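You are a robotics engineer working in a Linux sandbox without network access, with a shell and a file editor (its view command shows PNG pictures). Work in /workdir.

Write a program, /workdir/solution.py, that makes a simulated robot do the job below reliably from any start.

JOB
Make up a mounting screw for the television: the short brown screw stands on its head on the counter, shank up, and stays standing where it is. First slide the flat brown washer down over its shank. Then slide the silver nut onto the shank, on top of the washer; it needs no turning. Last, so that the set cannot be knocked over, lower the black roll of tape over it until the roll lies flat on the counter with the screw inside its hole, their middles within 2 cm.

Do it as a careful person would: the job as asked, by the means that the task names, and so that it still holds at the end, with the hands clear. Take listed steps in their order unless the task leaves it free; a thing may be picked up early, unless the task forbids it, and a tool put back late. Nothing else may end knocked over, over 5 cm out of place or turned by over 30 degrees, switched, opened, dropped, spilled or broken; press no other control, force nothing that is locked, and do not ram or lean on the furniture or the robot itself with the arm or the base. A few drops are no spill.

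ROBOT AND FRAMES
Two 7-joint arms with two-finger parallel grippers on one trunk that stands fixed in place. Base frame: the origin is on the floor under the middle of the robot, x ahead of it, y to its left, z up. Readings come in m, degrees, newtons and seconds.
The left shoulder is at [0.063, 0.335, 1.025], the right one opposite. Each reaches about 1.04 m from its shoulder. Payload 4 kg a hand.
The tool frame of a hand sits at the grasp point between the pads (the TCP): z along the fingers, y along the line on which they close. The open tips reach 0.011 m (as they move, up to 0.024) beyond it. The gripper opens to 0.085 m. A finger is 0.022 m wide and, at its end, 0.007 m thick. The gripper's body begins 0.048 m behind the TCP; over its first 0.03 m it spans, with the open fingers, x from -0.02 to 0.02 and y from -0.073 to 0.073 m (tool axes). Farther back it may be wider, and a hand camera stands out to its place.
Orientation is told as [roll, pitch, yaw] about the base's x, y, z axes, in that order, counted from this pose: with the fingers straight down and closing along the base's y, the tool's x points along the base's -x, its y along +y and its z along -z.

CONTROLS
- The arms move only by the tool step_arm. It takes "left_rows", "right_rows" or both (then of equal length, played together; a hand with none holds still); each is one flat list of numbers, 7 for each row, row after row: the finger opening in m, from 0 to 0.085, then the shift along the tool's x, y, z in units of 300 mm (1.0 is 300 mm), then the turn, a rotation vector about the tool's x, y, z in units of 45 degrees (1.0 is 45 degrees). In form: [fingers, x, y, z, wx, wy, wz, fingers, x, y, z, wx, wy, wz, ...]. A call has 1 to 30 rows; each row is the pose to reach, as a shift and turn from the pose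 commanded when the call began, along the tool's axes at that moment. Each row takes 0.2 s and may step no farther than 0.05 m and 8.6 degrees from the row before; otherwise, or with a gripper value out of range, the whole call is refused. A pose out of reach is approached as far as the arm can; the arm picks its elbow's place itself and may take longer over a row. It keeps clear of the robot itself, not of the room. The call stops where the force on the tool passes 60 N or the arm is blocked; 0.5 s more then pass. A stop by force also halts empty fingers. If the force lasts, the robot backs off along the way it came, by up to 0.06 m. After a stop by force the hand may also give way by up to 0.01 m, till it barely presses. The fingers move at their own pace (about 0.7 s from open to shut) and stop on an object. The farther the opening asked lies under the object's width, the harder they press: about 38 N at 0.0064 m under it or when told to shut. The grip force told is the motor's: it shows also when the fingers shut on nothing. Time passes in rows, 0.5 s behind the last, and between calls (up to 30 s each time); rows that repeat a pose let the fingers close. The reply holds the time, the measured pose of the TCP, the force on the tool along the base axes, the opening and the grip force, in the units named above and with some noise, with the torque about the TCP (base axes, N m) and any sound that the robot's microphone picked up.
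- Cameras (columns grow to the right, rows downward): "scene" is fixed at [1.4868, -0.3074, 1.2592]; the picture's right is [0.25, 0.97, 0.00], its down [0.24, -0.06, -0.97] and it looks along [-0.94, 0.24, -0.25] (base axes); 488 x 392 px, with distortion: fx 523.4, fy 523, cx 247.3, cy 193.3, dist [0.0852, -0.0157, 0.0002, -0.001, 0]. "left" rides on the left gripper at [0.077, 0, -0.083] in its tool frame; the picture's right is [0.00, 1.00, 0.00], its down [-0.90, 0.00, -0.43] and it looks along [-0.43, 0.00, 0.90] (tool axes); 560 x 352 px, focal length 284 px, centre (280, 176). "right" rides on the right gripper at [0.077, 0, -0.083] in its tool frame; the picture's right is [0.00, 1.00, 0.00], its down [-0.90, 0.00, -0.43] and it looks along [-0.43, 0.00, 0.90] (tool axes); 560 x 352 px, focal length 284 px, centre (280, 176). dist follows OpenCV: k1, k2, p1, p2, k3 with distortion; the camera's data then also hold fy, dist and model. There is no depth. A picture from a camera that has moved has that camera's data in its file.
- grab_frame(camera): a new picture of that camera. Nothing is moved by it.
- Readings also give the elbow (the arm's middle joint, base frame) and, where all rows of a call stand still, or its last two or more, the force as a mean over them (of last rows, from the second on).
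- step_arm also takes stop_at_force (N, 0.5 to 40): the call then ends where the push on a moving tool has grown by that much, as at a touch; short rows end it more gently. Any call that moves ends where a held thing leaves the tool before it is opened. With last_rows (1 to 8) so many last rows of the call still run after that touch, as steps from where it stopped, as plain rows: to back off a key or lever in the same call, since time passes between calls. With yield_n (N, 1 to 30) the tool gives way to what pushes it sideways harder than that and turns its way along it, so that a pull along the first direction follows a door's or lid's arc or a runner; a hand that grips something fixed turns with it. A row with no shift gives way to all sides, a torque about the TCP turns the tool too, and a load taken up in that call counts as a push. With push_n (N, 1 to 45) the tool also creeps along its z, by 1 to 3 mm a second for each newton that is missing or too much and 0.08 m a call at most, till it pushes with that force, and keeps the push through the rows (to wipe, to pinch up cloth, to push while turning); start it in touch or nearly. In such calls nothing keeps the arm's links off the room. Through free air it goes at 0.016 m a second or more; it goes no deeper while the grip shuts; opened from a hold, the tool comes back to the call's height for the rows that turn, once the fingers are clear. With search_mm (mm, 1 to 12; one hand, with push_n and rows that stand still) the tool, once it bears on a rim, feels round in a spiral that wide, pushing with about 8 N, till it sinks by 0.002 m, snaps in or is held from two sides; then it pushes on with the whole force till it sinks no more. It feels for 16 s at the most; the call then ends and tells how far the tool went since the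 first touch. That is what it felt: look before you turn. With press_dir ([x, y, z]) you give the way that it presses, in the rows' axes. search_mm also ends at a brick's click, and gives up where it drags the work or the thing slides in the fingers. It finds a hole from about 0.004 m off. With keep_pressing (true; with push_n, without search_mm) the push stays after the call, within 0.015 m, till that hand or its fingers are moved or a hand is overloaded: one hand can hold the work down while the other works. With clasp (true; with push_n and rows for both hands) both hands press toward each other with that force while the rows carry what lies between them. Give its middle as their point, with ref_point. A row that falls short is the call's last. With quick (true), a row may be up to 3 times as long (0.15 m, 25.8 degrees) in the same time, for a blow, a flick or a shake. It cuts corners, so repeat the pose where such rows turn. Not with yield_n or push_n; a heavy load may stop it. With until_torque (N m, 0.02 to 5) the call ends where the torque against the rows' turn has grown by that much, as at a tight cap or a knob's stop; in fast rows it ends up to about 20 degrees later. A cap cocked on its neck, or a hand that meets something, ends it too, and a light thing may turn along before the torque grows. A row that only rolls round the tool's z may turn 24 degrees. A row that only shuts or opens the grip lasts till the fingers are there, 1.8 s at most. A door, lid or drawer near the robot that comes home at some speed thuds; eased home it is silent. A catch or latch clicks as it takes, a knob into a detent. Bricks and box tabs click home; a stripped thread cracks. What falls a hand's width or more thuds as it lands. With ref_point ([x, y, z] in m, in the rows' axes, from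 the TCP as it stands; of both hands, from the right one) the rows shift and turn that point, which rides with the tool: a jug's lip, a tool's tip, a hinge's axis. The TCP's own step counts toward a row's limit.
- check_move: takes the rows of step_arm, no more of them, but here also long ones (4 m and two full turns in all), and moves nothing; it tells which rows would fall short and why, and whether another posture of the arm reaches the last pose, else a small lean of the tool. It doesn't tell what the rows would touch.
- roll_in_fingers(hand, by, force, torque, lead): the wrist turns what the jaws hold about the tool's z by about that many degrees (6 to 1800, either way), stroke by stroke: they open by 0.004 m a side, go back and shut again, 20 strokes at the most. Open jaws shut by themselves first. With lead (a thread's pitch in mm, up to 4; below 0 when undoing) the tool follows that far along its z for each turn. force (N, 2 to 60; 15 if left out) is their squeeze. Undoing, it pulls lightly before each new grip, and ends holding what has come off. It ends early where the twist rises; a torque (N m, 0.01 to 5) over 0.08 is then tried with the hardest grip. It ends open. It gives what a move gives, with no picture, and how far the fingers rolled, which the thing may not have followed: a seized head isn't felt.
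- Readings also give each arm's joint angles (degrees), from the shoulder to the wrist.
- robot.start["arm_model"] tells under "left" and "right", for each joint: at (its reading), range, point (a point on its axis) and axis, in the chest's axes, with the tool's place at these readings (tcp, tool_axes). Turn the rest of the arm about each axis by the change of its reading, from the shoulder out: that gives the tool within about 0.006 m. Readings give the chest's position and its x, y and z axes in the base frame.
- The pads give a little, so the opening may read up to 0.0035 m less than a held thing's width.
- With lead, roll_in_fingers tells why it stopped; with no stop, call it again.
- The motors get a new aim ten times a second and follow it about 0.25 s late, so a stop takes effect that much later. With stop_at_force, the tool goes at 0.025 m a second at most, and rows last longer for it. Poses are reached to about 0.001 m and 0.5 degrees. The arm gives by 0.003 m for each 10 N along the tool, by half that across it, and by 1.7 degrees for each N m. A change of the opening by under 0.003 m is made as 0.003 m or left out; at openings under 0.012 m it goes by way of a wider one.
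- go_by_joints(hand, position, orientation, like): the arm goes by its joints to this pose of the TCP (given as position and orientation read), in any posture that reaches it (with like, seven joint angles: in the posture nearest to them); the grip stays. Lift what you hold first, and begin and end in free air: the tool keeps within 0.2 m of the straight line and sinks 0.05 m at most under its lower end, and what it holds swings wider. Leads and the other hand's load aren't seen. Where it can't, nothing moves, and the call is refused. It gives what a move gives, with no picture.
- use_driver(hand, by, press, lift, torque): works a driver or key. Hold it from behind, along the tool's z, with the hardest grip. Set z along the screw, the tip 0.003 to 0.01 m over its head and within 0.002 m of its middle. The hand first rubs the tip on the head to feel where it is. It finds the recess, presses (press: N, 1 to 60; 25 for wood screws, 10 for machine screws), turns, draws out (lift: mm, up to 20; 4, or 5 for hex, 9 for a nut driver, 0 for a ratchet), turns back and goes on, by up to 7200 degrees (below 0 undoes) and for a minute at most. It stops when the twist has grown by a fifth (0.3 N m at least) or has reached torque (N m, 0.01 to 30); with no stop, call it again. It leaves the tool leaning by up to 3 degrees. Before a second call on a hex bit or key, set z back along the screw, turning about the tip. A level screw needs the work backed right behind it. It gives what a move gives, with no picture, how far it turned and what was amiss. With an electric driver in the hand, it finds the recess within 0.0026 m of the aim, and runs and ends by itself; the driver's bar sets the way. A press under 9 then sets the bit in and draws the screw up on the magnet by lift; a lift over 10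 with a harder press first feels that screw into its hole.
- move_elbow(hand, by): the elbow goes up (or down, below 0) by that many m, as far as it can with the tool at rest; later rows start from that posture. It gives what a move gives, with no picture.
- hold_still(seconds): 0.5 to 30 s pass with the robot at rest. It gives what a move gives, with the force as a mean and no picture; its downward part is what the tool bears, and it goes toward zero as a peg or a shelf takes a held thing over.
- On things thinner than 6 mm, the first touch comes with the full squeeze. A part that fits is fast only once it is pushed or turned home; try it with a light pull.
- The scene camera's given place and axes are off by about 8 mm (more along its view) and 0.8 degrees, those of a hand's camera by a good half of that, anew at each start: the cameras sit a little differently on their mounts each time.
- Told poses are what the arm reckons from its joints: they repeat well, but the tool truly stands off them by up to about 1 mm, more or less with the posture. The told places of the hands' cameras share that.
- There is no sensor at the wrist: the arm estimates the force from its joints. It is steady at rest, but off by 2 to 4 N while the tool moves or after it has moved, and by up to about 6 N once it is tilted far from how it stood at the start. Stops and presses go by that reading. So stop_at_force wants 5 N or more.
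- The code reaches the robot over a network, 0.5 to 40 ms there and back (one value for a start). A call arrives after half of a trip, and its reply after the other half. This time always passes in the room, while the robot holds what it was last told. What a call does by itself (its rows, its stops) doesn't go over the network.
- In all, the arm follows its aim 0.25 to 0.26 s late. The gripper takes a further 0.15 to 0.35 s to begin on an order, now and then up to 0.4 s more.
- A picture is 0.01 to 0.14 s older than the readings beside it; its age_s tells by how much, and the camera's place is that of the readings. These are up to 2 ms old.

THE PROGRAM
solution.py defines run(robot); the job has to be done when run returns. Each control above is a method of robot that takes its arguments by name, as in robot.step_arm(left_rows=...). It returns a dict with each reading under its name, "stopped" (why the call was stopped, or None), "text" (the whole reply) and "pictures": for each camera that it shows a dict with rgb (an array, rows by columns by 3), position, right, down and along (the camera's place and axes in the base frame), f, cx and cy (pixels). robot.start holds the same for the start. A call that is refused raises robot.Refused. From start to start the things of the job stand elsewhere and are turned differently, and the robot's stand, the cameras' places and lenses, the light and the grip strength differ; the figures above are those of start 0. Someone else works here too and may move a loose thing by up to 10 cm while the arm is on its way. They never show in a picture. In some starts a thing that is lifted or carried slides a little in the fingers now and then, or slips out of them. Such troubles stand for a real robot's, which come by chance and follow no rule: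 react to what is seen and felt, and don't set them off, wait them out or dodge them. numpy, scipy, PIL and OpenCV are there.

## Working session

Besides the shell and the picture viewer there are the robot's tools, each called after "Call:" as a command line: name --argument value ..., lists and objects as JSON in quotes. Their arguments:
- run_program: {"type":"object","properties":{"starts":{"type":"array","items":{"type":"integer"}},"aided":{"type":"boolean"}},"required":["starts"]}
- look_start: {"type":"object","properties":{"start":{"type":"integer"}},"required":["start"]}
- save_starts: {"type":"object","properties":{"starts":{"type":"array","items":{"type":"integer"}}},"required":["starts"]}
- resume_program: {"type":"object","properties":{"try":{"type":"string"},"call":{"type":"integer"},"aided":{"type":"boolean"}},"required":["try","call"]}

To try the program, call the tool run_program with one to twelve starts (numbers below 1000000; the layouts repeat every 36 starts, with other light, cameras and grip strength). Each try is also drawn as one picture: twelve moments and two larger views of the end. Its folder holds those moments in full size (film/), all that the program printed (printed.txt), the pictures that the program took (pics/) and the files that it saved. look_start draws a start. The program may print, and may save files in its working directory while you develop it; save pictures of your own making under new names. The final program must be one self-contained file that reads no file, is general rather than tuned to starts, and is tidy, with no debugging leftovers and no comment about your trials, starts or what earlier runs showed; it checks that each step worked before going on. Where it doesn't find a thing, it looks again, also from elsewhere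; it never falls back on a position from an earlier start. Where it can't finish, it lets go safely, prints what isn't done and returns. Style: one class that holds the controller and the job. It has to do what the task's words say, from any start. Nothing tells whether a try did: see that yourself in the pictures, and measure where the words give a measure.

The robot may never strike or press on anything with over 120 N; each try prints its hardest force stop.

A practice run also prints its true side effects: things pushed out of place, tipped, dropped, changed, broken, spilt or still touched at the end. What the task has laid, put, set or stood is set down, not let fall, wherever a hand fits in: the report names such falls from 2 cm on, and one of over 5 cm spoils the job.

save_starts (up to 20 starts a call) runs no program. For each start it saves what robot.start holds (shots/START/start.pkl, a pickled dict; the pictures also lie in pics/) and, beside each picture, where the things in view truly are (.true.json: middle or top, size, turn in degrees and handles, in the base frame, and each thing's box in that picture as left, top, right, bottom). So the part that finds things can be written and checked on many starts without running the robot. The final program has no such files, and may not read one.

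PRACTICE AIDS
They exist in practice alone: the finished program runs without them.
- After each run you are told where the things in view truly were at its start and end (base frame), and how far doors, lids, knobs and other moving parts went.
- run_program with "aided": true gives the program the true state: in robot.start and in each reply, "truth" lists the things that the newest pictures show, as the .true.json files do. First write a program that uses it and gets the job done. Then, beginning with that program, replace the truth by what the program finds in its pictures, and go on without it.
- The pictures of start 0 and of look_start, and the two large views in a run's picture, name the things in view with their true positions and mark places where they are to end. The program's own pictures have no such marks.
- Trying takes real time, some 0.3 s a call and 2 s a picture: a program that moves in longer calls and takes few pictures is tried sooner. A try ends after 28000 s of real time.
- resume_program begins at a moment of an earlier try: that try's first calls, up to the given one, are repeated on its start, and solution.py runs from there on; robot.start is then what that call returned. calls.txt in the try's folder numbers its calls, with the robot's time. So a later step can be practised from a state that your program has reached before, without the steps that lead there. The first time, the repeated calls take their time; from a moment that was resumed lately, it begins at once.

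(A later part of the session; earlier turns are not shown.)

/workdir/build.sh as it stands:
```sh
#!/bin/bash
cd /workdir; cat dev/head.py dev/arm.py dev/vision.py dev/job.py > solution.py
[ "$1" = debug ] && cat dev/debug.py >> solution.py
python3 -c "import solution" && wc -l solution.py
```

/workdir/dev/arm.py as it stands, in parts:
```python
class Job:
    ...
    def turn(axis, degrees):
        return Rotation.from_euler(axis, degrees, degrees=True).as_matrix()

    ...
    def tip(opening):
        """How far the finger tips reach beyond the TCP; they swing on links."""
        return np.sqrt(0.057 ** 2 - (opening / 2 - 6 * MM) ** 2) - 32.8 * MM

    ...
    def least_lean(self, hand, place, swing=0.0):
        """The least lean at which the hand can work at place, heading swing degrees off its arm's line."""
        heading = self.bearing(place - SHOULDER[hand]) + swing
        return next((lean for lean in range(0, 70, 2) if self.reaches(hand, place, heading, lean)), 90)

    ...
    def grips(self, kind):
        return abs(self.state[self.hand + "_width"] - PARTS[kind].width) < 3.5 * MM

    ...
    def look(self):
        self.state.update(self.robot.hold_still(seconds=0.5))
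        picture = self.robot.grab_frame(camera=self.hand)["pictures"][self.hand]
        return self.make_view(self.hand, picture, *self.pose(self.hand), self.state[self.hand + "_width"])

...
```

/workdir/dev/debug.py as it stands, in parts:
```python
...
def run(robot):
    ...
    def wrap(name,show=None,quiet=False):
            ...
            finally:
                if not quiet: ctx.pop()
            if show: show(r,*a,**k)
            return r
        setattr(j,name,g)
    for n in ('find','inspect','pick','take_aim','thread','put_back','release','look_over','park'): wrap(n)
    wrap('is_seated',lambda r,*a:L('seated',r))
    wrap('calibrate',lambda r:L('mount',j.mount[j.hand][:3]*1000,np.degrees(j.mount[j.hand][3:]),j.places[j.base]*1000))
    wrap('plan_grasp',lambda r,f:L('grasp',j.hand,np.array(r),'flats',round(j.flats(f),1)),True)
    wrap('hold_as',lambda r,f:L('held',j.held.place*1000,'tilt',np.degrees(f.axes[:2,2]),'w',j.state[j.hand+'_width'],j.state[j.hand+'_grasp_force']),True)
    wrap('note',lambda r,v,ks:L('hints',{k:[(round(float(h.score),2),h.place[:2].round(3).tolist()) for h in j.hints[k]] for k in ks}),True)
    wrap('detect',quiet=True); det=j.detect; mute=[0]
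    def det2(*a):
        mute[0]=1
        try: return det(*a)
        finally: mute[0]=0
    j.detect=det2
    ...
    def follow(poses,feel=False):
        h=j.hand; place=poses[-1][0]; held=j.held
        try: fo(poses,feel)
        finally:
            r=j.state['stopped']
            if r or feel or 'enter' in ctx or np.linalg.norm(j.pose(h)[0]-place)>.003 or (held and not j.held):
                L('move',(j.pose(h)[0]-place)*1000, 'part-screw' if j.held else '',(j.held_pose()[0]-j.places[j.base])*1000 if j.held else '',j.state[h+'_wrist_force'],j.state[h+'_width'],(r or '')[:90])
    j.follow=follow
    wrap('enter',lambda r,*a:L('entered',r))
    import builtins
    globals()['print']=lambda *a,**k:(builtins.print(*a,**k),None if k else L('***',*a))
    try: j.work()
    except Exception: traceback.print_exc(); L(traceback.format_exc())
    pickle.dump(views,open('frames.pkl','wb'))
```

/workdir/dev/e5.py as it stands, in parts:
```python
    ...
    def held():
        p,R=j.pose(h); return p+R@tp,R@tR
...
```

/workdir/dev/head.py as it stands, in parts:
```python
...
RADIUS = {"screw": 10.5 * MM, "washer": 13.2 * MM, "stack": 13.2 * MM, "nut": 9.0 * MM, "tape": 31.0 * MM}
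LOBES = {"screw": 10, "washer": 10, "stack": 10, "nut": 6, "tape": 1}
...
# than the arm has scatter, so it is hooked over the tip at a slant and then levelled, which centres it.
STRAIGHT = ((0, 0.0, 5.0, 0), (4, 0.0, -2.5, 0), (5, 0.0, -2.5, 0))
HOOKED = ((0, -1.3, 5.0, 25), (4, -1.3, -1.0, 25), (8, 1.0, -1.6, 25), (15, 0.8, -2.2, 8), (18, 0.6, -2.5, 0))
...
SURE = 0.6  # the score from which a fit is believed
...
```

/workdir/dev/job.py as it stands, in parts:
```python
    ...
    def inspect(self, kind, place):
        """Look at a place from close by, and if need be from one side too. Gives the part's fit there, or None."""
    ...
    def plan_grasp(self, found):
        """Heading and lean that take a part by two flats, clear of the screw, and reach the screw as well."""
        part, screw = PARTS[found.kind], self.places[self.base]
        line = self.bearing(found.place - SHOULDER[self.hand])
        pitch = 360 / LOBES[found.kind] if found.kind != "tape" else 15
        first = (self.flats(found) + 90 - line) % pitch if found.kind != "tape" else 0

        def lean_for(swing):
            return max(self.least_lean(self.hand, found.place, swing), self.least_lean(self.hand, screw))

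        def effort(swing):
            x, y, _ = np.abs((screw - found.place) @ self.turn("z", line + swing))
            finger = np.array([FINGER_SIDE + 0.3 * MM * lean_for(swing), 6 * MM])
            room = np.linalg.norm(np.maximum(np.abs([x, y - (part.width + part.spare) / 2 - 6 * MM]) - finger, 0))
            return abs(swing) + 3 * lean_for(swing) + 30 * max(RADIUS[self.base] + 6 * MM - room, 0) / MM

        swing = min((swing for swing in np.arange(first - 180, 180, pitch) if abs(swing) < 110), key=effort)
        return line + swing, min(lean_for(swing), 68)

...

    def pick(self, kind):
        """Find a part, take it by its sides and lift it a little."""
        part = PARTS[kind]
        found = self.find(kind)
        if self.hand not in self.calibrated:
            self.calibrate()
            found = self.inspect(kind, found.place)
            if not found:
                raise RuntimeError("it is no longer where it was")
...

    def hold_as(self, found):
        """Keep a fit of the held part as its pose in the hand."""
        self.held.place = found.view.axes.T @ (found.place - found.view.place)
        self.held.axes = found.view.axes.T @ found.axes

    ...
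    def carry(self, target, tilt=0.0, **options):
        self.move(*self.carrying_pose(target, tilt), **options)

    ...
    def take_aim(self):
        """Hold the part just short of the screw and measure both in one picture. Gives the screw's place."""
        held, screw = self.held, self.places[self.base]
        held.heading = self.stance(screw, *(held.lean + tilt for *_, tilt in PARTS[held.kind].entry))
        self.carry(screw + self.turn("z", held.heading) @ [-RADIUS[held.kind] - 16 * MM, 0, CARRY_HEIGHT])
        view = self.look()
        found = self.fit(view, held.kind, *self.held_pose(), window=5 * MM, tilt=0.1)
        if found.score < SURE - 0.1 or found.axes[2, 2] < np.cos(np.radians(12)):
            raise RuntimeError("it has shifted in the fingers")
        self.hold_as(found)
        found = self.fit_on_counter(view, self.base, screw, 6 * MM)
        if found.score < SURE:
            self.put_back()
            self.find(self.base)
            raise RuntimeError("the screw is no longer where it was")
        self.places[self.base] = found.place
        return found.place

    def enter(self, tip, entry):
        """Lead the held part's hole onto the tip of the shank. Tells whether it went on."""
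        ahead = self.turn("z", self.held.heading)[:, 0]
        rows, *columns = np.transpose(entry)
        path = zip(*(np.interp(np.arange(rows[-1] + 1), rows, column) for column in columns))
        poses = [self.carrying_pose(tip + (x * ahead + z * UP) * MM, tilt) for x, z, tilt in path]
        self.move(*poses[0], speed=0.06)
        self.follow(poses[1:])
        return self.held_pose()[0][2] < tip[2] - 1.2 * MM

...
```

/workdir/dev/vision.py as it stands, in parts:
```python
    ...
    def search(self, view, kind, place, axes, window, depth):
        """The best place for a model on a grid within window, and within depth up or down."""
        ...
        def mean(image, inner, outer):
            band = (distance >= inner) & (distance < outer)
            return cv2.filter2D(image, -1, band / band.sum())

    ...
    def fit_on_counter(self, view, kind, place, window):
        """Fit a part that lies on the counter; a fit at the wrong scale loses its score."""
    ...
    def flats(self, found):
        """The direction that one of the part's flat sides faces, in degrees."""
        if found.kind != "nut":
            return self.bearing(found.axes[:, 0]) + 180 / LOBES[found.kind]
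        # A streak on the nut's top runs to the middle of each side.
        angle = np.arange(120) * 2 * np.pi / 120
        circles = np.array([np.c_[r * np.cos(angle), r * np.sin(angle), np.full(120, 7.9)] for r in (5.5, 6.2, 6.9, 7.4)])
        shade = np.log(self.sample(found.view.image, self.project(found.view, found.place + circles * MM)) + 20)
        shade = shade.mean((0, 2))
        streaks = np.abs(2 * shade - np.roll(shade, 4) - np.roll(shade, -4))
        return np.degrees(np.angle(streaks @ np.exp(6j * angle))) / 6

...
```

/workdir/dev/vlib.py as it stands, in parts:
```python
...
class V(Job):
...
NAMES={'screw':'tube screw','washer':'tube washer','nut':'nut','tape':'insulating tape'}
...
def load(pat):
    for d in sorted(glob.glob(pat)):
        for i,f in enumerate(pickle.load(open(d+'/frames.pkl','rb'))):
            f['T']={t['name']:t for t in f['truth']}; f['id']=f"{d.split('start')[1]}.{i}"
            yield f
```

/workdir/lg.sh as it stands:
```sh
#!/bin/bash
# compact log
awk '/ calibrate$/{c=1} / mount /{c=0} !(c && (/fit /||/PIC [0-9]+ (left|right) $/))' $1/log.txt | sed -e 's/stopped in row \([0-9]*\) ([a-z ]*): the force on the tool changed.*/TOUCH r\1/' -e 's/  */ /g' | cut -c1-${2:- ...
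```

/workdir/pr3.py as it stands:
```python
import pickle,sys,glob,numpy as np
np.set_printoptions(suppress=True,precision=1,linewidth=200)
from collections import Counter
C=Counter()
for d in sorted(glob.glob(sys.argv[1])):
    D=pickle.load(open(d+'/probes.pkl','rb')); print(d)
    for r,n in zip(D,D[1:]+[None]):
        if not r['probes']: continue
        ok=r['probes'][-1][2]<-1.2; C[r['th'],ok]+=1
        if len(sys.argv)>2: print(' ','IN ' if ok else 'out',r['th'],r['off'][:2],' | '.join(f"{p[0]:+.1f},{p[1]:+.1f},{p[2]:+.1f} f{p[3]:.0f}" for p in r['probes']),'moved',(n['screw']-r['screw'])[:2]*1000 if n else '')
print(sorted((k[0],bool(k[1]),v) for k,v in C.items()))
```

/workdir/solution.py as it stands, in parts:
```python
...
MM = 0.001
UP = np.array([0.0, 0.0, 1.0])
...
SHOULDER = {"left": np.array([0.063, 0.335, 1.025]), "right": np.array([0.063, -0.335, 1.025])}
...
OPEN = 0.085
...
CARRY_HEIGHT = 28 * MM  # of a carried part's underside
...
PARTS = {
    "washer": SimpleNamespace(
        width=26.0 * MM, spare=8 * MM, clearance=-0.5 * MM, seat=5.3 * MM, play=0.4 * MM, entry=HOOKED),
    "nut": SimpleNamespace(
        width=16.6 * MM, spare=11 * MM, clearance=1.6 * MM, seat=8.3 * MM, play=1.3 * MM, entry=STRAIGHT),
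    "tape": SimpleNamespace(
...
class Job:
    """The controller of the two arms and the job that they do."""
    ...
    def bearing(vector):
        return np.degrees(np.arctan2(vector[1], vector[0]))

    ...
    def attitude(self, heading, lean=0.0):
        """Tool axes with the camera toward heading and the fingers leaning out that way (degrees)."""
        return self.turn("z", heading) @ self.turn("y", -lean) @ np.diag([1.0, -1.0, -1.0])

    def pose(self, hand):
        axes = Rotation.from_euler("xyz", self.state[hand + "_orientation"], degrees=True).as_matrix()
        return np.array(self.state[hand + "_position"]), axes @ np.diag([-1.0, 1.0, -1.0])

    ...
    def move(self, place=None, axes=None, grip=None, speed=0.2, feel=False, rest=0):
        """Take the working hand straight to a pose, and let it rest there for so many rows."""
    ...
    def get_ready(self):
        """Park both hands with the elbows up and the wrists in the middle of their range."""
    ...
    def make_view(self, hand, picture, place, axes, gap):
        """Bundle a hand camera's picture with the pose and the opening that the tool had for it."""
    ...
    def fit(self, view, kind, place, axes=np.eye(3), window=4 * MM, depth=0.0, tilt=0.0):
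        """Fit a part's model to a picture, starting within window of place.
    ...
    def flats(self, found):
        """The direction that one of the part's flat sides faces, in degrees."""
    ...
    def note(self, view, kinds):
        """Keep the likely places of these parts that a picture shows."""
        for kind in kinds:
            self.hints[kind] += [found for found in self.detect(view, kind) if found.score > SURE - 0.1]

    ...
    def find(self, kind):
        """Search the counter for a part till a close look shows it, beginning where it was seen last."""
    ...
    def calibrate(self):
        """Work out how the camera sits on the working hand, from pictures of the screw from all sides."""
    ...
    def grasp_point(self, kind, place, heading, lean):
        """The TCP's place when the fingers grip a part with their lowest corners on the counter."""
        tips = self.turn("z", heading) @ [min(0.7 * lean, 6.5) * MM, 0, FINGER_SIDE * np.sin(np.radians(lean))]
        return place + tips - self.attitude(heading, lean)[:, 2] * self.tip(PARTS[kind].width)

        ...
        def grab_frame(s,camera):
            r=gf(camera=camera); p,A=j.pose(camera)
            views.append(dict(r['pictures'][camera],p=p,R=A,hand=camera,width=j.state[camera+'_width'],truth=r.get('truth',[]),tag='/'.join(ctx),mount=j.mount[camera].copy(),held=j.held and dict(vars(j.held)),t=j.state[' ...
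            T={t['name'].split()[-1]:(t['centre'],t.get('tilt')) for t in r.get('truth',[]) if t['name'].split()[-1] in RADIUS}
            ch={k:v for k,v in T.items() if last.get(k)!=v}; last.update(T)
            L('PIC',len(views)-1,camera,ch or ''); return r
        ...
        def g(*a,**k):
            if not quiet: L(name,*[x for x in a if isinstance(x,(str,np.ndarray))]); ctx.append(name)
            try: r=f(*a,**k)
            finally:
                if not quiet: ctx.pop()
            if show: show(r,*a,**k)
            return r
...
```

Call:
run_program --starts '[15,2,3,5]' --aided true

```text
start 15: the program ran to its end; ended at 198 s after 141 calls; force stops 0; side effects: none; picture: runs/016_start15/film.png
truly, at the start (base frame, m): tube washer middle [0.607, 0.196, 0.901], turned -104.0 degrees; tube screw middle [0.535, 0.264, 0.911], turned -90.0 degrees; nut middle [0.529, -0.128, 0.904], turned -42.0 degrees; insulating tape middle [0.643, -0.105, 0.909], turned -157.0 degrees; counter front strip top [0.51, 0.075, 0.9], turned -90.0 degrees
truly, at the end (base frame, m): tube washer middle [0.524, 0.253, 0.901], turned -106.0 degrees; tube screw middle [0.547, 0.26, 0.911], turned -89.0 degrees; nut middle [0.529, -0.128, 0.904], turned -42.0 degrees; insulating tape middle [0.643, -0.105, 0.909], turned -157.0 degrees; counter front strip top [0.51, 0.075, 0.9], turned -90.0 degrees; cross-head screwdriver middle [0.876, 0.33, 0.913], turned 16.0 degrees; flat screwdriver middle [0.827, 0.437, 0.912], turned 32.0 degrees; enamel mug middle [0.47, -0.555, 0.94], turned 180.0 degrees; black rag middle [0.904, 0.153, 0.91], its own corners [[0.748, 0.168, 0.903], [0.897, 0.004, 0.903], [1.063, 0.16, 0.901], [0.903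, 0.204, 0.908]], 60% lying open; water bottle middle [0.59, -0.555, 1.006], turned -90.0 degrees
ERR it has shifted in the fingers
ERR it slipped out of the fingers

start 2: the program ran to its end; ended at 177 s after 120 calls; force stops 0; side effects: none; picture: runs/016_start2/film.png
truly, at the start (base frame, m): tube washer middle [0.411, 0.263, 0.901], turned 173.0 degrees; tube screw middle [0.481, 0.197, 0.911], turned -90.0 degrees; nut middle [0.444, -0.028, 0.904], turned -172.0 degrees; insulating tape middle [0.807, -0.236, 0.909], turned -132.0 degrees; counter front strip top [0.51, 0.025, 0.9], turned -90.0 degrees
truly, at the end (base frame, m): tube washer middle [0.478, 0.191, 0.905], turned 175.0 degrees; tube screw middle [0.496, 0.193, 0.911], turned -96.0 degrees; nut middle [0.444, -0.028, 0.904], turned -172.0 degrees; insulating tape middle [0.807, -0.236, 0.909], turned -132.0 degrees; counter front strip top [0.51, 0.025, 0.9], turned -90.0 degrees; cross-head screwdriver middle [0.876, 0.28, 0.913], turned 16.0 degrees; flat screwdriver middle [0.827, 0.387, 0.912], turned 32.0 degrees; lid middle [0.59, -0.605, 1.11], turned -90.0 degrees; enamel mug middle [0.47, -0.605, 0.94], turned 180.0 degrees; black rag middle [0.904, 0.103, 0.91], its own corners [[0.748, 0.118, 0.903], [0.897, -0.046, 0.903], [1.063, 0.11, 0.901], [0.903, 0.154, 0.908]], 60% lying open; water bottle middle [0.59, -0.605, 1.006], turned -90.0 degrees; kettle lid middle [0.478, -0.755, 1.037], turned 180.0 degrees
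ERR it slipped out of the fingers

start 3: the program ran to its end; ended at 149 s after 97 calls; force stops 0; side effects: none; picture: runs/016_start3/film.png
truly, at the start (base frame, m): tube washer middle [0.475, 0.081, 0.901], turned -25.0 degrees; tube screw middle [0.523, -0.134, 0.911], turned -90.0 degrees; nut middle [0.584, -0.184, 0.904], turned -19.0 degrees; insulating tape middle [0.744, -0.365, 0.909], turned -94.0 degrees; counter front strip top [0.51, -0.025, 0.9], turned -90.0 degrees; cross-head screwdriver middle [0.876, 0.23, 0.913], turned 16.0 degrees; flat screwdriver middle [0.827, 0.337, 0.912], turned 32.0 degrees; black rag middle [0.904, 0.053, 0.91], its own corners [[0.748, 0.068, 0.903], [0.897, -0.096, 0.903], [1.063, 0.06, 0.901], [0.903, 0.104, 0.908]], 60% lying open; lid middle [0.59, -0.655, 1.11], turned -90.0 degrees
truly, at the end (base frame, m): tube washer middle [0.534, -0.131, 0.908], turned 31.0 degrees; tube screw middle [0.534, -0.13, 0.911], turned -85.0 degrees; nut middle [0.584, -0.184, 0.904], turned -19.0 degrees; insulating tape middle [0.744, -0.365, 0.909], turned -94.0 degrees; counter front strip top [0.51, -0.025, 0.9], turned -90.0 degrees; black rag middle [0.904, 0.053, 0.91], its own corners [[0.748, 0.068, 0.903], [0.897, -0.096, 0.903], [1.063, 0.06, 0.901], [0.903, 0.104, 0.908]], 60% lying open; cross-head screwdriver middle [0.876, 0.23, 0.913], turned 16.0 degrees
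ERR it slipped out of the fingers

start 5: the program ran to its end; ended at 92 s after 58 calls; force stops 0; side effects: none; picture: runs/016_start5/film.png
truly, at the start (base frame, m): tube washer middle [0.525, 0.129, 0.901], turned 63.0 degrees; tube screw middle [0.415, -0.045, 0.911], turned -90.0 degrees; nut middle [0.42, -0.305, 0.904], turned -41.0 degrees; insulating tape middle [0.672, -0.377, 0.909], turned -7.0 degrees; counter front strip top [0.46, -0.025, 0.9], turned -90.0 degrees; lid middle [0.54, -0.655, 1.11], turned -90.0 degrees; water bottle middle [0.54, -0.655, 1.006], turned -90.0 degrees; enamel mug middle [0.42, -0.655, 0.94], turned 180.0 degrees; steel parts dish middle [0.7, -0.6, 0.921], turned -90.0 degrees; kettle lid middle [0.428, -0.805, 1.037], turned 180.0 degrees; stove kettle middle [0.445, -0.805, 1.012], turned 180.0 degrees; cross-head screwdriver middle [0.826, 0.23, 0.913], turned 16.0 degrees
truly, at the end (base frame, m): tube washer middle [0.4, -0.021, 0.902], turned 62.0 degrees; tube screw middle [0.416, -0.045, 0.911], turned -90.0 degrees; nut middle [0.42, -0.305, 0.904], turned -41.0 degrees; insulating tape middle [0.672, -0.377, 0.909], turned -7.0 degrees; counter front strip top [0.46, -0.025, 0.9], turned -90.0 degrees; enamel mug middle [0.42, -0.655, 0.94], turned 180.0 degrees; kettle lid middle [0.428, -0.805, 1.037], turned 180.0 degrees; cross-head screwdriver middle [0.826, 0.23, 0.913], turned 16.0 degrees
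ERR it slipped out of the fingers
```

```bash
cd /workdir && python3 pr3.py 'runs/016_*' v
```

```text
runs/016_start15
  IN  B35 [-0.4  0.4] -0.2,+0.1,-1.4 f6 moved [ 1.9 -0.3]
  IN  A25 [0.4 0.4] +0.8,+1.0,-3.0 f2 moved [ 1.6 -0.1]
  IN  B35 [-0.6  0. ] +0.6,-0.4,-2.8 f1 moved [ 0.7 -0.4]
  IN  C25low [ 0.4 -0.4] +1.9,-0.2,-3.2 f2 moved [ 1.8 -1. ]
  IN  A25 [0.  0.6] +1.2,+0.5,-3.8 f1 moved [1.2 0.3]
  IN  B35 [-0.4 -0.4] +0.1,-1.0,-3.6 f1 moved [ 0.5 -0.7]
  IN  C25low [ 0.6 -0. ] +2.0,-0.3,-3.2 f1 moved [ 2.  -0.6]
  IN  A25 [-0.4  0.4] +0.7,+0.7,-3.2 f0 moved [0.7 0.1]
  IN  B35 [ 0.  -0.6] +1.0,-0.8,-3.3 f-0 moved [ 1.  -0.7]
runs/016_start2
  out B35 [-0.4  0.4] +1.1,+0.2,+0.3 f6 moved [ 1.7 -0.1]
  IN  C25low [-0.  -0.6] +1.1,-0.2,-3.2 f-1 moved [ 0.9 -0.7]
  IN  A25 [0.4 0.4] +0.5,+0.3,-2.3 f0 moved [ 0.6 -0. ]
  IN  B35 [-0.6  0. ] +0.7,-0.1,-3.4 f0 moved [ 1.1 -0.2]
  IN  C25low [ 0.4 -0.4] +1.4,-0.6,-2.7 f1 moved [ 2.2 -0.8]
  out A25 [0.  0.6] +1.5,+0.4,+0.6 f8 moved [ 1.8 -0.3]
  IN  B35 [-0.4 -0.4] +1.4,-0.0,-3.0 f0 moved [ 1.5 -0.3]
  IN  C25low [ 0.6 -0. ] +1.9,-0.1,-2.7 f-2 moved [ 1.7 -1. ]
  IN  A25 [-0.4  0.4] +0.5,+0.1,-2.9 f-0 moved [0.6 0.1]
  IN  B35 [ 0.  -0.6] +0.3,-1.0,-3.3 f0 moved [ 0.9 -0.7]
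  IN  C25low [0.4 0.4] +1.4,+0.5,-2.2 f0 moved [2.1 0.1]
runs/016_start3
  IN  B35 [-0.4  0.4] +0.6,+0.3,-3.1 f0 moved [1.  0.6]
  IN  C25low [-0.  -0.6] +0.6,-0.3,-2.3 f-0 moved [1.8 0.1]
  IN  A25 [0.4 0.4] +1.8,+0.2,-2.9 f0 moved [1.9 1. ]
  IN  B35 [-0.6  0. ] +0.4,+0.1,-3.6 f-1 moved [0.8 0.5]
  IN  C25low [ 0.4 -0.4] +1.1,-0.2,-3.7 f-0 moved [1.7 0.5]
  IN  A25 [0.  0.6] +0.9,+1.0,-2.6 f0 moved [1.3 1. ]
  IN  B35 [-0.4 -0.4] +0.9,-0.3,-2.3 f0 moved [1.4 0.3]
runs/016_start5
  IN  B35 [-0.4  0.4] +0.6,+0.4,-3.3 f-0 moved 
[('A25', False, 1), ('A25', True, 7), ('B35', False, 1), ('B35', True, 11), ('C25low', True, 8)]
```

```bash
cd /workdir && for s in 15 2 3 5; do echo == $s; ./lg.sh runs/016_start$s 200 | grep -v -e "take_aim" -e "fit washer.* 0\.[0-3]" -e "fit screw" | grep -B9 -A1 "ERR" ; done; ./lg.sh runs/016_start15 | grep -e held | tail -14
```

```text
== 15
 83.5 held [ 0.58 -0.03 24.1 ] tilt [0. 0.] w 0.0265 21.8
 87.0 PIC 16 left {'washer': ([0.505, 0.268, 0.928], 0)}
 87.0 fit washer [504.19 267.69 926.3 ] 1.0
 87.0 held [ 0.57 0.01 24.1 ] tilt [-0.52 -0.31] w 0.0265 21.9
 87.0 enter [0.53 0.26 0.92]
 88.7 move [-0.37 0.37 -1.76] part-screw [-2.72 1.31 23.91] [1.1, -1.0, 1.5] 0.0265 
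 93.4 move [-0.81 -0.12 1.39] part-screw [-0.17 0.12 20.3 ] [-0.1, -2.3, 6.1] 0.0265 
 93.4 entered True
 96.4 PIC 17 left {'washer': ([0.506, 0.268, 0.928], 33), 'screw': ([0.537, 0.263, 0.911], 0)}
 96.4 *** ERR it has shifted in the fingers
 96.4 put_back
--
 187.7 enter [0.54 0.26 0.92]
 189.3 move [ 0.11 -0.56 -0.02] part-screw [-1.91 -0.84 25.71] [0.6, -1.2, 0.9] 0.0265 
 194.1 move [-0.04 -0.1 -0.5 ] part-screw [ 0.82 -0.95 18.41] [1.2, -0.6, -0.1] 0.0265 
 194.1 entered True
 197.1 PIC 30 left {'washer': ([0.517, 0.265, 0.929], 1), 'screw': ([0.547, 0.26, 0.911], 0)}
 197.1 fit washer [516.54 265.2 927.41] 1.0
 197.1 held [ 0.19 -0.07 24.1 ] tilt [-0.02 0.84] w 0.0265 22.1
 197.1 enter [0.55 0.26 0.92]
 198.2 move [-4.51 1.29 0.73] [0.5, -2.4, 2.2] 0.0172 stopped in row 4 (left hand): the held thing left the tool; the commanded pose is now the 
 198.2 *** ERR it slipped out of the fingers
== 2
 168.8 move [0.54 0.09 0.19] part-screw [-0.35 0.88 25.88] [0.3, 0.1, 0.3] 0.0255 
 173.1 move [0.11 0.12 0.6 ] part-screw [ 1.53 0.08 19.5 ] [0.1, -0.1, 0.2] 0.0255 
 173.1 entered True
 176.1 PIC 24 left {'washer': ([0.467, 0.202, 0.929], 0), 'screw': ([0.496, 0.193, 0.911], 0)}
 176.1 fit washer [467.1 202.78 927.9 ] 1.0
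 176.1 held [ 0.78 -0.01 24.2 ] tilt [ 0.2 -0.06] w 0.0255 27.7
 176.1 fit washer [498.59 196.85 900.04] 0.41
 176.1 enter [0.5 0.19 0.92]
 177.5 move [-1.69 0.37 0.32] [0.9, 0.5, 0.2] 0.0147 stopped in row 4 (left hand): the held thing left the tool; the commanded pose is now the 
 177.5 *** ERR it slipped out of the fingers
== 3
 134.9 move [ 0.02 -0.34 -0.02] part-screw [-2.01 -1.69 25.7 ] [0.8, 1.2, 1.2] 0.0259 
 139.6 move [0.17 0.13 0.5 ] part-screw [ 0.97 0.06 19.4 ] [1.1, -0.2, 0.1] 0.0259 
 139.6 entered True
 142.8 PIC 20 right {'washer': ([0.505, -0.142, 0.93], 1), 'screw': ([0.533, -0.13, 0.911], 0)}
 142.8 fit washer [ 504.9 -141.66 928. ] 1.0
 142.8 held [ 0.16 0.16 24.61] tilt [-0.13 -0.14] w 0.0259 25.1
 142.8 enter [ 0.53 -0.13 0.92]
 144.1 move [-0.23 0.37 0.36] part-screw [-0.98 -0.01 26.1 ] [0.7, 1.0, 1.8] 0.0259 
 148.6 move [-0.21 0.31 -0.4 ] [0.3, -0.3, -0.8] 0.0166 stopped in row 19 (right hand): the held thing left the tool; the commanded pose is now th
 148.6 *** ERR it slipped out of the fingers
== 5
 80.0 held [ 0.49 0.03 23.8 ] tilt [0. 0.] w 0.0264 28.2
 83.7 PIC 13 left {'washer': ([0.396, -0.024, 0.929], 0)}
 83.7 fit washer [395.66 -24.04 927.7 ] 1.0
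 83.7 held [ 0.5 0.03 23.8 ] tilt [0. 0.12] w 0.0264 28.6
 83.7 enter [ 0.42 -0.04 0.92]
 85.3 move [ 0.11 -0.34 -0.91] part-screw [-1.2 1.75 24.79] [0.5, 0.4, -0.8] 0.0256 
 90.0 move [-0.02 0.08 -0.5 ] part-screw [ 0.71 -0.13 18.4 ] [1.6, -0.7, -0.1] 0.0256 
 90.0 entered True
 92.3 move [-0.37 0.33 -1.1 ] [-0.1, -2.1, -1.4] 0.0152 stopped in row 1 (left hand): the held thing left the tool; the commanded pose is now the 
 92.3 *** ERR it slipped out of the fingers
 83.5 held [ 0.58 -0.03 24.1 ] tilt [0. 0.] w 0.0265 21.8
 87.0 held [ 0.57 0.01 24.1 ] tilt [-0.52 -0.31] w 0.0265 21.9
 120.0 held [-0.18 -0.03 24.1 ] tilt [0. 0.] w 0.0265 22.2
 124.2 held [-0.19 -0.01 24.1 ] tilt [-0.62 0.15] w 0.0265 22.1
 133.9 held [-0.17 -0. 24.1 ] tilt [-0.15 0.05] w 0.0265 22.7
 143.3 held [-0.1 -0.04 24.1 ] tilt [-0.08 0.39] w 0.0265 22.4
 152.0 held [-0.07 0. 24.1 ] tilt [-0.08 -0.04] w 0.0265 22.1
 160.8 held [-0.06 0. 24.1 ] tilt [-0.11 0.23] w 0.0265 21.7
 170.2 held [ 0.03 -0.02 24.1 ] tilt [-0.25 -0.06] w 0.0265 22.6
 179.0 held [ 0.02 -0.02 24.1 ] tilt [-0.27 0.05] w 0.0265 22.5
 187.7 held [ 0.09 -0.01 24.1 ] tilt [0.17 0.14] w 0.0265 22.3
 197.1 held [ 0.19 -0.07 24.1 ] tilt [-0.02 0.84] w 0.0265 22.1
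 198.2 move [-4.51 1.29 0.73] [0.5, -2.4, 2.2] 0.0172 stopped in row 4 (left hand): the held thing left the tool; the commanded pose is now the 
```

```bash
cd /workdir && ./lg.sh runs/016_start2 | grep -e " held" | awk '{printf "%s %s %s | ",$3,$4,$5}'; echo; cat > dev/exp6.py <<'EOF'

def _work(self):
    for hand in SHOULDER:
        view = self.make_view(hand, self.robot.start["pictures"][hand], *self.pose(hand), OPEN)
        self.note(view, ["screw", *PARTS])
    self.get_ready()
    self.find("screw"); self.find('washer'); self.calibrate(); f=self.find('washer'); h=self.hand
    line=self.bearing(f.place-SHOULDER[h]); place=f.place; out=[]
    def truth():
        r=self.robot.grab_frame(camera=h); t=[t for t in r['truth'] if 'washer' in t['name']][0]
        return [v for k,v in t.items() if 'turn' in k or 'yaw' in k][0], r
    y0,_=truth()
    self.move(self.grasp_point('washer',place,line-60,0)+CARRY_HEIGHT*UP,self.attitude(line-60),grip=.034)
    for sw in range(-60,61,5):
        self.move(self.grasp_point('washer',place,line+sw,0)+3*MM*UP,self.attitude(line+sw),speed=.03)
        self.move(self.grasp_point('washer',place,line+sw,0)-1.0*MM*UP,speed=.01)
        self.move(grip=.018,rest=4)
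        y1,r=truth(); w=self.state[h+'_width']
        v=self.make_view(h,r['pictures'][h],*self.pose(h),w); g=self.fit(v,'washer',place,window=5*MM)
        if g.score>.6: place=g.place
        out.append(f"rel {(line+sw+90-y0)%180:.0f}>{(line+sw+90-y1)%180:.0f} w{w*1000:.1f} fl{(self.flats(g)-y1)%36:.0f}")
        y0=y1
        self.move(grip=.034,rest=3)
    print(' | '.join(out))
Job.work=_work
EOF
./build.sh debug; cat dev/exp6.py >> solution.py
```

```text
[ 0.3 -0.01 | [ 0.31 0. | [ 0.35 -0.03 | [ 0.39 -0.03 | [ 0.4 -0.04 | [ 0.47 -0. | [ 0.52 -0.01 | [ 0.52 -0.05 | [ 0.61 -0.05 | [ 0.62 -0.02 | [ 0.64 -0.01 | [ 0.75 0.01 | [ 0.78 -0.01 | [-1.69 0.37 0.32] | 
778 solution.py
```

Call:
run_program --starts '[2,3]' --aided true

```text
start 2: the program ran to its end; ended at 204 s after 170 calls; force stops 0; side effects: none; picture: runs/017_start2/film.png
truly, at the start (base frame, m): tube washer middle [0.411, 0.263, 0.901], turned 173.0 degrees; tube screw middle [0.481, 0.197, 0.911], turned -90.0 degrees; nut middle [0.444, -0.028, 0.904], turned -172.0 degrees; insulating tape middle [0.807, -0.236, 0.909], turned -132.0 degrees; counter front strip top [0.51, 0.025, 0.9], turned -90.0 degrees
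truly, at the end (base frame, m): tube washer middle [0.411, 0.264, 0.901], turned 168.0 degrees; tube screw middle [0.481, 0.197, 0.911], turned -90.0 degrees; nut middle [0.444, -0.028, 0.904], turned -172.0 degrees; insulating tape middle [0.807, -0.236, 0.909], turned -132.0 degrees; counter front strip top [0.51, 0.025, 0.9], turned -90.0 degrees; lid middle [0.59, -0.605, 1.11], turned -90.0 degrees; flat screwdriver middle [0.827, 0.387, 0.912], turned 32.0 degrees; enamel mug middle [0.47, -0.605, 0.94], turned 180.0 degrees; cross-head screwdriver middle [0.876, 0.28, 0.913], turned 16.0 degrees; water bottle middle [0.59, -0.605, 1.006], turned -90.0 degrees; kettle lid middle [0.478, -0.755, 1.037], turned 180.0 degrees
rel 25>25 w26.4 fl0 | rel 30>30 w26.4 fl36 | rel 35>35 w26.4 fl1 | rel 40>46 w25.5 fl0 | rel 51>50 w26.0 fl1 | rel 55>55 w26.4 fl0 | rel 60>60 w26.4 fl1 | rel 65>65 w26.4 fl0 | rel 70>70 w26.0 fl36 | rel 75>75 w25.5 fl35 | rel 80>80 w26.0 fl0 | rel 85>85 w26.4 fl36 | rel 90>90 w26.4 fl0 | rel 95>95 w26.4 fl0 | rel 100>104 w25.5 fl1 | rel 109>109 w26.0 fl0 | rel 114>113 w26.0 fl35 | rel 118>118 w26.4 fl35 | rel 123>123 w26.4 fl36 | rel 128>129 w26.0 fl0 | rel 134>134 w25.5 fl36 | rel 139>135 w25.5 fl36 | rel 140>140 w26.0 fl36 | rel 145>145 w26.4 fl0 | rel 150>150 w26.4 fl0

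start 3: the program ran to its end; ended at 212 s after 170 calls; force stops 0; side effects: none; picture: runs/017_start3/film.png
truly, at the start (base frame, m): tube washer middle [0.475, 0.081, 0.901], turned -25.0 degrees; tube screw middle [0.523, -0.134, 0.911], turned -90.0 degrees; nut middle [0.584, -0.184, 0.904], turned -19.0 degrees; insulating tape middle [0.744, -0.365, 0.909], turned -94.0 degrees; counter front strip top [0.51, -0.025, 0.9], turned -90.0 degrees; cross-head screwdriver middle [0.876, 0.23, 0.913], turned 16.0 degrees; flat screwdriver middle [0.827, 0.337, 0.912], turned 32.0 degrees; black rag middle [0.904, 0.053, 0.91], its own corners [[0.748, 0.068, 0.903], [0.897, -0.096, 0.903], [1.063, 0.06, 0.901], [0.903, 0.104, 0.908]], 60% lying open; lid middle [0.59, -0.655, 1.11], turned -90.0 degrees
truly, at the end (base frame, m): tube washer middle [0.475, 0.081, 0.901], turned -20.0 degrees; tube screw middle [0.523, -0.134, 0.911], turned -90.0 degrees; nut middle [0.584, -0.184, 0.904], turned -19.0 degrees; insulating tape middle [0.744, -0.365, 0.909], turned -94.0 degrees; counter front strip top [0.51, -0.025, 0.9], turned -90.0 degrees; cross-head screwdriver middle [0.876, 0.23, 0.913], turned 16.0 degrees; flat screwdriver middle [0.827, 0.337, 0.912], turned 32.0 degrees; black rag middle [0.904, 0.053, 0.91], its own corners [[0.748, 0.068, 0.903], [0.897, -0.096, 0.903], [1.063, 0.06, 0.901], [0.903, 0.104, 0.908]], 60% lying open
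rel 100>104 w25.6 fl0 | rel 109>104 w25.6 fl36 | rel 109>106 w25.6 fl0 | rel 111>111 w25.9 fl0 | rel 116>116 w26.2 fl1 | rel 121>121 w26.2 fl1 | rel 126>126 w25.9 fl36 | rel 131>134 w25.6 fl0 | rel 139>136 w25.6 fl0 | rel 141>140 w25.9 fl0 | rel 145>145 w26.2 fl0 | rel 150>150 w26.2 fl0 | rel 155>155 w25.9 fl36 | rel 160>163 w25.6 fl1 | rel 168>167 w25.6 fl35 | rel 172>172 w25.9 fl1 | rel 177>177 w26.2 fl1 | rel 2>2 w26.2 fl2 | rel 7>7 w25.9 fl1 | rel 12>13 w25.6 fl0 | rel 18>15 w25.6 fl35 | rel 20>20 w25.9 fl0 | rel 25>25 w26.2 fl1 | rel 30>30 w26.2 fl0 | rel 35>35 w26.2 fl35
```

```bash
cd /workdir && cat > dev/t_reach.py <<'EOF'
exec(open('/workdir/dev/vlib.py').read())
v=V(); rng=np.random.default_rng(0); tot=[]
for s in range(36):
    T={}
    for f in glob.glob(f'/workdir/shots/{s}/pics/*.true.json'):
        d=json.load(open(f)); d=d if isinstance(d,list) else d.get('things',d.get('truth'))
        for t in d: T[t['name']]=np.r_[t.get('centre',t.get('top',[0,0,0]))[:2],.9]
    P={k:T.get(n) for k,n in NAMES.items()}
    if any(p is None for p in P.values()): print(s,'missing',[k for k in P if P[k] is None]); continue
    def lean(p): return min(max(v.least_lean(h,p),v.least_lean(h,P['screw'])) for h in SHOULDER)
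    mv=[lean(P['washer']+v.turn('z',a)@[r,0,0]) for a in range(0,360,20) for r in (.05,.07,.09)]
    tot+=mv
    print(s,'screw',P['screw'][:2],[v.least_lean(h,P['screw']) for h in SHOULDER],'washer',P['washer'][:2],lean(P['washer']),'moved: frac>0 %.2f max %d'%(np.mean(np.array(mv)>0),max(mv)),'nut',lean(P['nut']),'tape',lean(P['tape']))
print(np.mean(np.array(tot)>0),np.mean(np.array(tot)>6))
EOF
python3 dev/t_reach.py
```

```text
0 screw [0.5  0.19] [0, 4] washer [0.61 0.12] 0 moved: frac>0 0.02 max 2 nut 0 tape 4
1 screw [0.45 0.17] [0, 0] washer [ 0.46 -0.01] 0 moved: frac>0 0.00 max 0 nut 0 tape 0
2 screw [0.48 0.2 ] [0, 2] washer [0.41 0.26] 0 moved: frac>0 0.00 max 0 nut 0 tape 16
3 screw [ 0.52 -0.13] [0, 0] washer [0.47 0.08] 0 moved: frac>0 0.00 max 0 nut 0 tape 2
4 screw [0.44 0.06] [0, 0] washer [ 0.43 -0.05] 0 moved: frac>0 0.00 max 0 nut 0 tape 0
5 screw [ 0.41 -0.04] [0, 0] washer [0.53 0.13] 0 moved: frac>0 0.00 max 0 nut 0 tape 0
6 screw [0.42 0.18] [0, 0] washer [0.6  0.29] 0 moved: frac>0 0.00 max 0 nut 0 tape 30
7 screw [ 0.51 -0.04] [0, 0] washer [ 0.41 -0.07] 0 moved: frac>0 0.00 max 0 nut 0 tape 16
8 screw [ 0.53 -0.06] [0, 0] washer [0.56 0.31] 0 moved: frac>0 0.00 max 0 nut 0 tape 0
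9 screw [0.51 0.12] [0, 0] washer [0.45 0.37] 0 moved: frac>0 0.00 max 0 nut 0 tape 22
10 screw [0.43 0.16] [0, 0] washer [0.46 0.24] 0 moved: frac>0 0.00 max 0 nut 0 tape 6
11 screw [ 0.45 -0.04] [0, 0] washer [0.53 0.22] 0 moved: frac>0 0.00 max 0 nut 0 tape 8
12 screw [0.65 0.14] [0, 16] washer [0.67 0.26] 0 moved: frac>0 0.17 max 6 nut 2 tape 16
13 screw [0.52 0.24] [0, 12] washer [0.59 0.07] 0 moved: frac>0 0.04 max 2 nut 12 tape 12
14 screw [0.55 0.01] [0, 0] washer [0.52 0.13] 0 moved: frac>0 0.00 max 0 nut 0 tape 26
15 screw [0.54 0.26] [0, 18] washer [0.61 0.2 ] 0 moved: frac>0 0.00 max 0 nut 0 tape 12
16 screw [ 0.45 -0.22] [2, 0] washer [ 0.53 -0.09] 0 moved: frac>0 0.00 max 0 nut 0 tape 26
17 screw [ 0.52 -0.21] [8, 0] washer [ 0.57 -0.1 ] 0 moved: frac>0 0.00 max 0 nut 0 tape 26
18 screw [ 0.57 -0.26] [20, 0] washer [0.63 0.03] 2 moved: frac>0 0.56 max 18 nut 0 tape 16
19 screw [ 0.54 -0.04] [0, 0] washer [0.44 0.28] 0 moved: frac>0 0.00 max 0 nut 0 tape 0
20 screw [0.49 0.22] [0, 6] washer [0.42 0.3 ] 0 moved: frac>0 0.00 max 0 nut 6 tape 22
21 screw [0.47 0.15] [0, 0] washer [0.67 0.28] 0 moved: frac>0 0.13 max 6 nut 4 tape 28
22 screw [ 0.61 -0.18] [16, 0] washer [ 0.5  -0.08] 0 moved: frac>0 0.00 max 0 nut 0 tape 12
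23 screw [ 0.56 -0.04] [0, 0] washer [ 0.59 -0.09] 0 moved: frac>0 0.00 max 0 nut 0 tape 0
24 screw [0.42 0.14] [0, 0] washer [0.54 0.17] 0 moved: frac>0 0.00 max 0 nut 0 tape 6
25 screw [0.58 0.17] [0, 10] washer [0.62 0.06] 0 moved: frac>0 0.24 max 8 nut 0 tape 26
26 screw [ 0.56 -0.03] [0, 0] washer [0.49 0.17] 0 moved: frac>0 0.00 max 0 nut 0 tape 12
27 screw [0.57 0.17] [0, 10] washer [0.56 0.25] 0 moved: frac>0 0.00 max 0 nut 6 tape 18
28 screw [ 0.59 -0.07] [0, 0] washer [0.5  0.19] 0 moved: frac>0 0.00 max 0 nut 0 tape 0
29 screw [0.5  0.22] [0, 8] washer [0.61 0.05] 0 moved: frac>0 0.19 max 6 nut 8 tape 26
30 screw [ 0.45 -0.11] [0, 0] washer [0.56 0.3 ] 0 moved: frac>0 0.00 max 0 nut 0 tape 22
31 screw [0.53 0.26] [0, 16] washer [0.6  0.16] 0 moved: frac>0 0.00 max 0 nut 16 tape 16
32 screw [0.49 0.13] [0, 0] washer [0.41 0.31] 0 moved: frac>0 0.00 max 0 nut 0 tape 28
33 screw [ 0.62 -0.23] [22, 0] washer [ 0.38 -0.06] 0 moved: frac>0 0.00 max 0 nut 0 tape 16
34 screw [0.55 0.16] [0, 6] washer [0.66 0.06] 0 moved: frac>0 0.43 max 14 nut 4 tape 40
35 screw [ 0.5  -0.09] [0, 0] washer [ 0.49 -0.02] 0 moved: frac>0 0.00 max 0 nut 0 tape 0
0.048868312757201646 0.01748971193415638
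```

```bash
cd /workdir && python3 - <<'EOF'
s=open('dev/job.py').read()
old=s[s.index('    def pick(self'):s.index('    def hold_as(self')]
new='''    def grasp(self, kind, place, heading, lean):
        """Feel for the counter round a part and shut the fingers on it. Gives the heading at which they hold it."""
        part = PARTS[kind]
        opening = part.width + part.spare
        point = self.grasp_point(kind, place, heading, lean)
        growth = (self.tip(part.width) - self.tip(opening)) * np.cos(np.radians(lean))
        self.move(point + (6 * MM - growth) * UP, speed=0.025, feel=True)
        self.move(point - (growth + 4 * MM) * UP, speed=0.01, feel=True)
        floor = self.pose(self.hand)[0][2] + growth - point[2]
        if abs(floor) > 2.2 * MM:
            raise RuntimeError("the fingers did not come down on the counter")
        # A grip on two corners is wider than one on two flats, and lets the part swivel.
        for swing in part.swings:
            if swing:
                self.move(grip=opening, rest=3)
            self.move(self.grasp_point(kind, place, heading + swing, lean) + (floor + part.clearance) * UP,
                      self.attitude(heading + swing, lean))
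            self.move(grip=part.width - 8 * MM, rest=4)
            if self.state[self.hand + "_width"] < part.width + 0.2 * MM:
                break
        return heading + swing

    def pick(self, kind):
        """Find a part, take it by its sides and lift it a little."""
        part = PARTS[kind]
        found = self.find(kind)
        if self.hand not in self.calibrated:
            self.calibrate()
            found = self.inspect(kind, found.place)
            if not found:
                raise RuntimeError("it is no longer where it was")
        heading, lean = self.plan_grasp(found)
        self.move(self.grasp_point(kind, found.place, heading, lean) + CARRY_HEIGHT * UP,
                  self.attitude(heading, lean), grip=part.width + part.spare, rest=2)
        found = self.fit_on_counter(self.look(), kind, found.place, 6 * MM)
        if found.score < SURE:
            raise RuntimeError("it is no longer where it was")
        heading = self.grasp(kind, found.place, heading, lean)
        found = self.fit(self.look(), kind, found.place, found.axes, window=5 * MM)
        if not self.grips(kind) or found.score < SURE - 0.2:
            self.move(grip=part.width + part.spare, rest=3)
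            raise RuntimeError("the fingers did not take it")
        away = found.place - self.places[self.base]
        shift = away * max(RADIUS[kind] + 0.03 - np.linalg.norm(away), 0) / np.linalg.norm(away) * (kind != "tape")
        self.held = SimpleNamespace(kind=kind, home=found.place + shift, home_heading=heading, heading=heading, lean=lean)
        self.hold_as(found)
        if shift.any():
            self.carry(self.held.home + 2 * MM * UP, speed=0.03)
        self.carry(self.held.home + CARRY_HEIGHT * UP, speed=0.06)

'''
s=s.replace(old,new)
s=s.replace('''        pitch = 360 / LOBES[found.kind] if found.kind != "tape" else 15
        first = (self.flats(found) + 90 - line) % pitch if found.kind != "tape" else 0
''','''        pitch = 60 if found.kind == "nut" else 15
        first = (self.flats(found) + 90 - line) % pitch if found.kind == "nut" else 0
''')
s=s.replace("self.move(*poses[0], speed=0.06)","self.move(*poses[0], speed=0.03, rest=1)").replace("tip[2] - 1.2 * MM","tip[2] - 2 * MM")
s=s.replace("if found.score < SURE - 0.1 or found.axes[2, 2] < np.cos(np.radians(12))","if found.score < SURE - 0.2 or found.axes[2, 2] < np.cos(np.radians(12))")
open('dev/job.py','w').write(s)

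v=open('dev/vision.py').read()
v=v.replace('''        """The direction that one of the part's flat sides faces, in degrees."""
        if found.kind != "nut":
            return self.bearing(found.axes[:, 0]) + 180 / LOBES[found.kind]
        # A streak on the nut's top runs to the middle of each side.
''','''        """The direction that one of the nut's sides faces, in degrees; a streak on its top runs to each."""
''')
open('dev/vision.py','w').write(v)

h=open('dev/head.py').read()
old=h[h.index('STRAIGHT = '):h.index('SURE =')]
new='''STRAIGHT = ((0, 0.0, 5.0, 0), (5, 0.0, -3.4, 0), (6, 0.0, -3.4, 0))
HOOKED = ((0, -2.0, 4.0, 28), (3, -2.0, 0.2, 28), (8, 1.2, -0.4, 28), (13, 2.1, -0.8, 15), (17, 2.6, -1.7, 5),
          (20, 0.8, -3.4, 0))
# width: across its flats; spare: extra opening round it; clearance: of the finger tips over the counter;
# swings: turns of the hand (degrees) that find two flats; seat: height of its underside at the end;
# play: between its hole and what goes through that.
PARTS = {
    "washer": SimpleNamespace(width=25.6 * MM, spare=8.5 * MM, clearance=-0.5 * MM, swings=(0, 10, -10),
                              seat=5.3 * MM, play=0.4 * MM, entry=HOOKED),
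    "nut": SimpleNamespace(width=16.6 * MM, spare=11 * MM, clearance=1.6 * MM, swings=(0, 20, -20),
                           seat=8.3 * MM, play=1.3 * MM, entry=STRAIGHT),
    "tape": SimpleNamespace(width=61.0 * MM, spare=20 * MM, clearance=3.0 * MM, swings=(0,),
                            seat=0.0, play=3.0 * MM, entry=STRAIGHT),
}
'''
open('dev/head.py','w').write(h.replace(old,new))
d=open('dev/debug.py').read()
d=d.replace("""np.array(r),'flats',round(j.flats(f),1)),True)""","""np.array(r)),True)""")
d=d.replace("    wrap('enter'","    wrap('grasp',lambda r,*a:L('gripped',round(r-a[2]),j.state[j.hand+'_width'],j.state[j.hand+'_wrist_force']))\n    wrap('enter'")
open('dev/debug.py','w').write(d)
EOF
cat > summ.py <<'EOF'
import sys,glob,re,pickle,numpy as np
for d in sorted(glob.glob(sys.argv[1])):
    L=open(d+'/log.txt').read(); ev=[]
    for l in L.split('\n'):
        m=re.search(r'gripped (\S+) (\S+)',l)
        if m: ev.append(f'g{m[1]}:{float(m[2])*1000:.1f}')
        m=re.search(r'pick (\w+)',l)
        if m and 'File' not in l: ev.append('|'+m[1][0].upper())
        if 'entered' in l: ev.append('in' if 'True' in l else 'BLOCKED')
        if 'seated True' in l: ev.append('ok')
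        if 'seated False' in l: ev.append('NOTSEATED')
        if ' look_over' in l: ev.append('lo')
        if '***' in l: ev.append('['+l.split('***')[1].strip()[:40]+']')
        if 'Error' in l and 'raise' not in l and '***' not in l: ev.append(l.strip()[:60])
    print(d.split('/')[-1],' '.join(ev))
EOF
./build.sh debug
```

```text
790 solution.py
```

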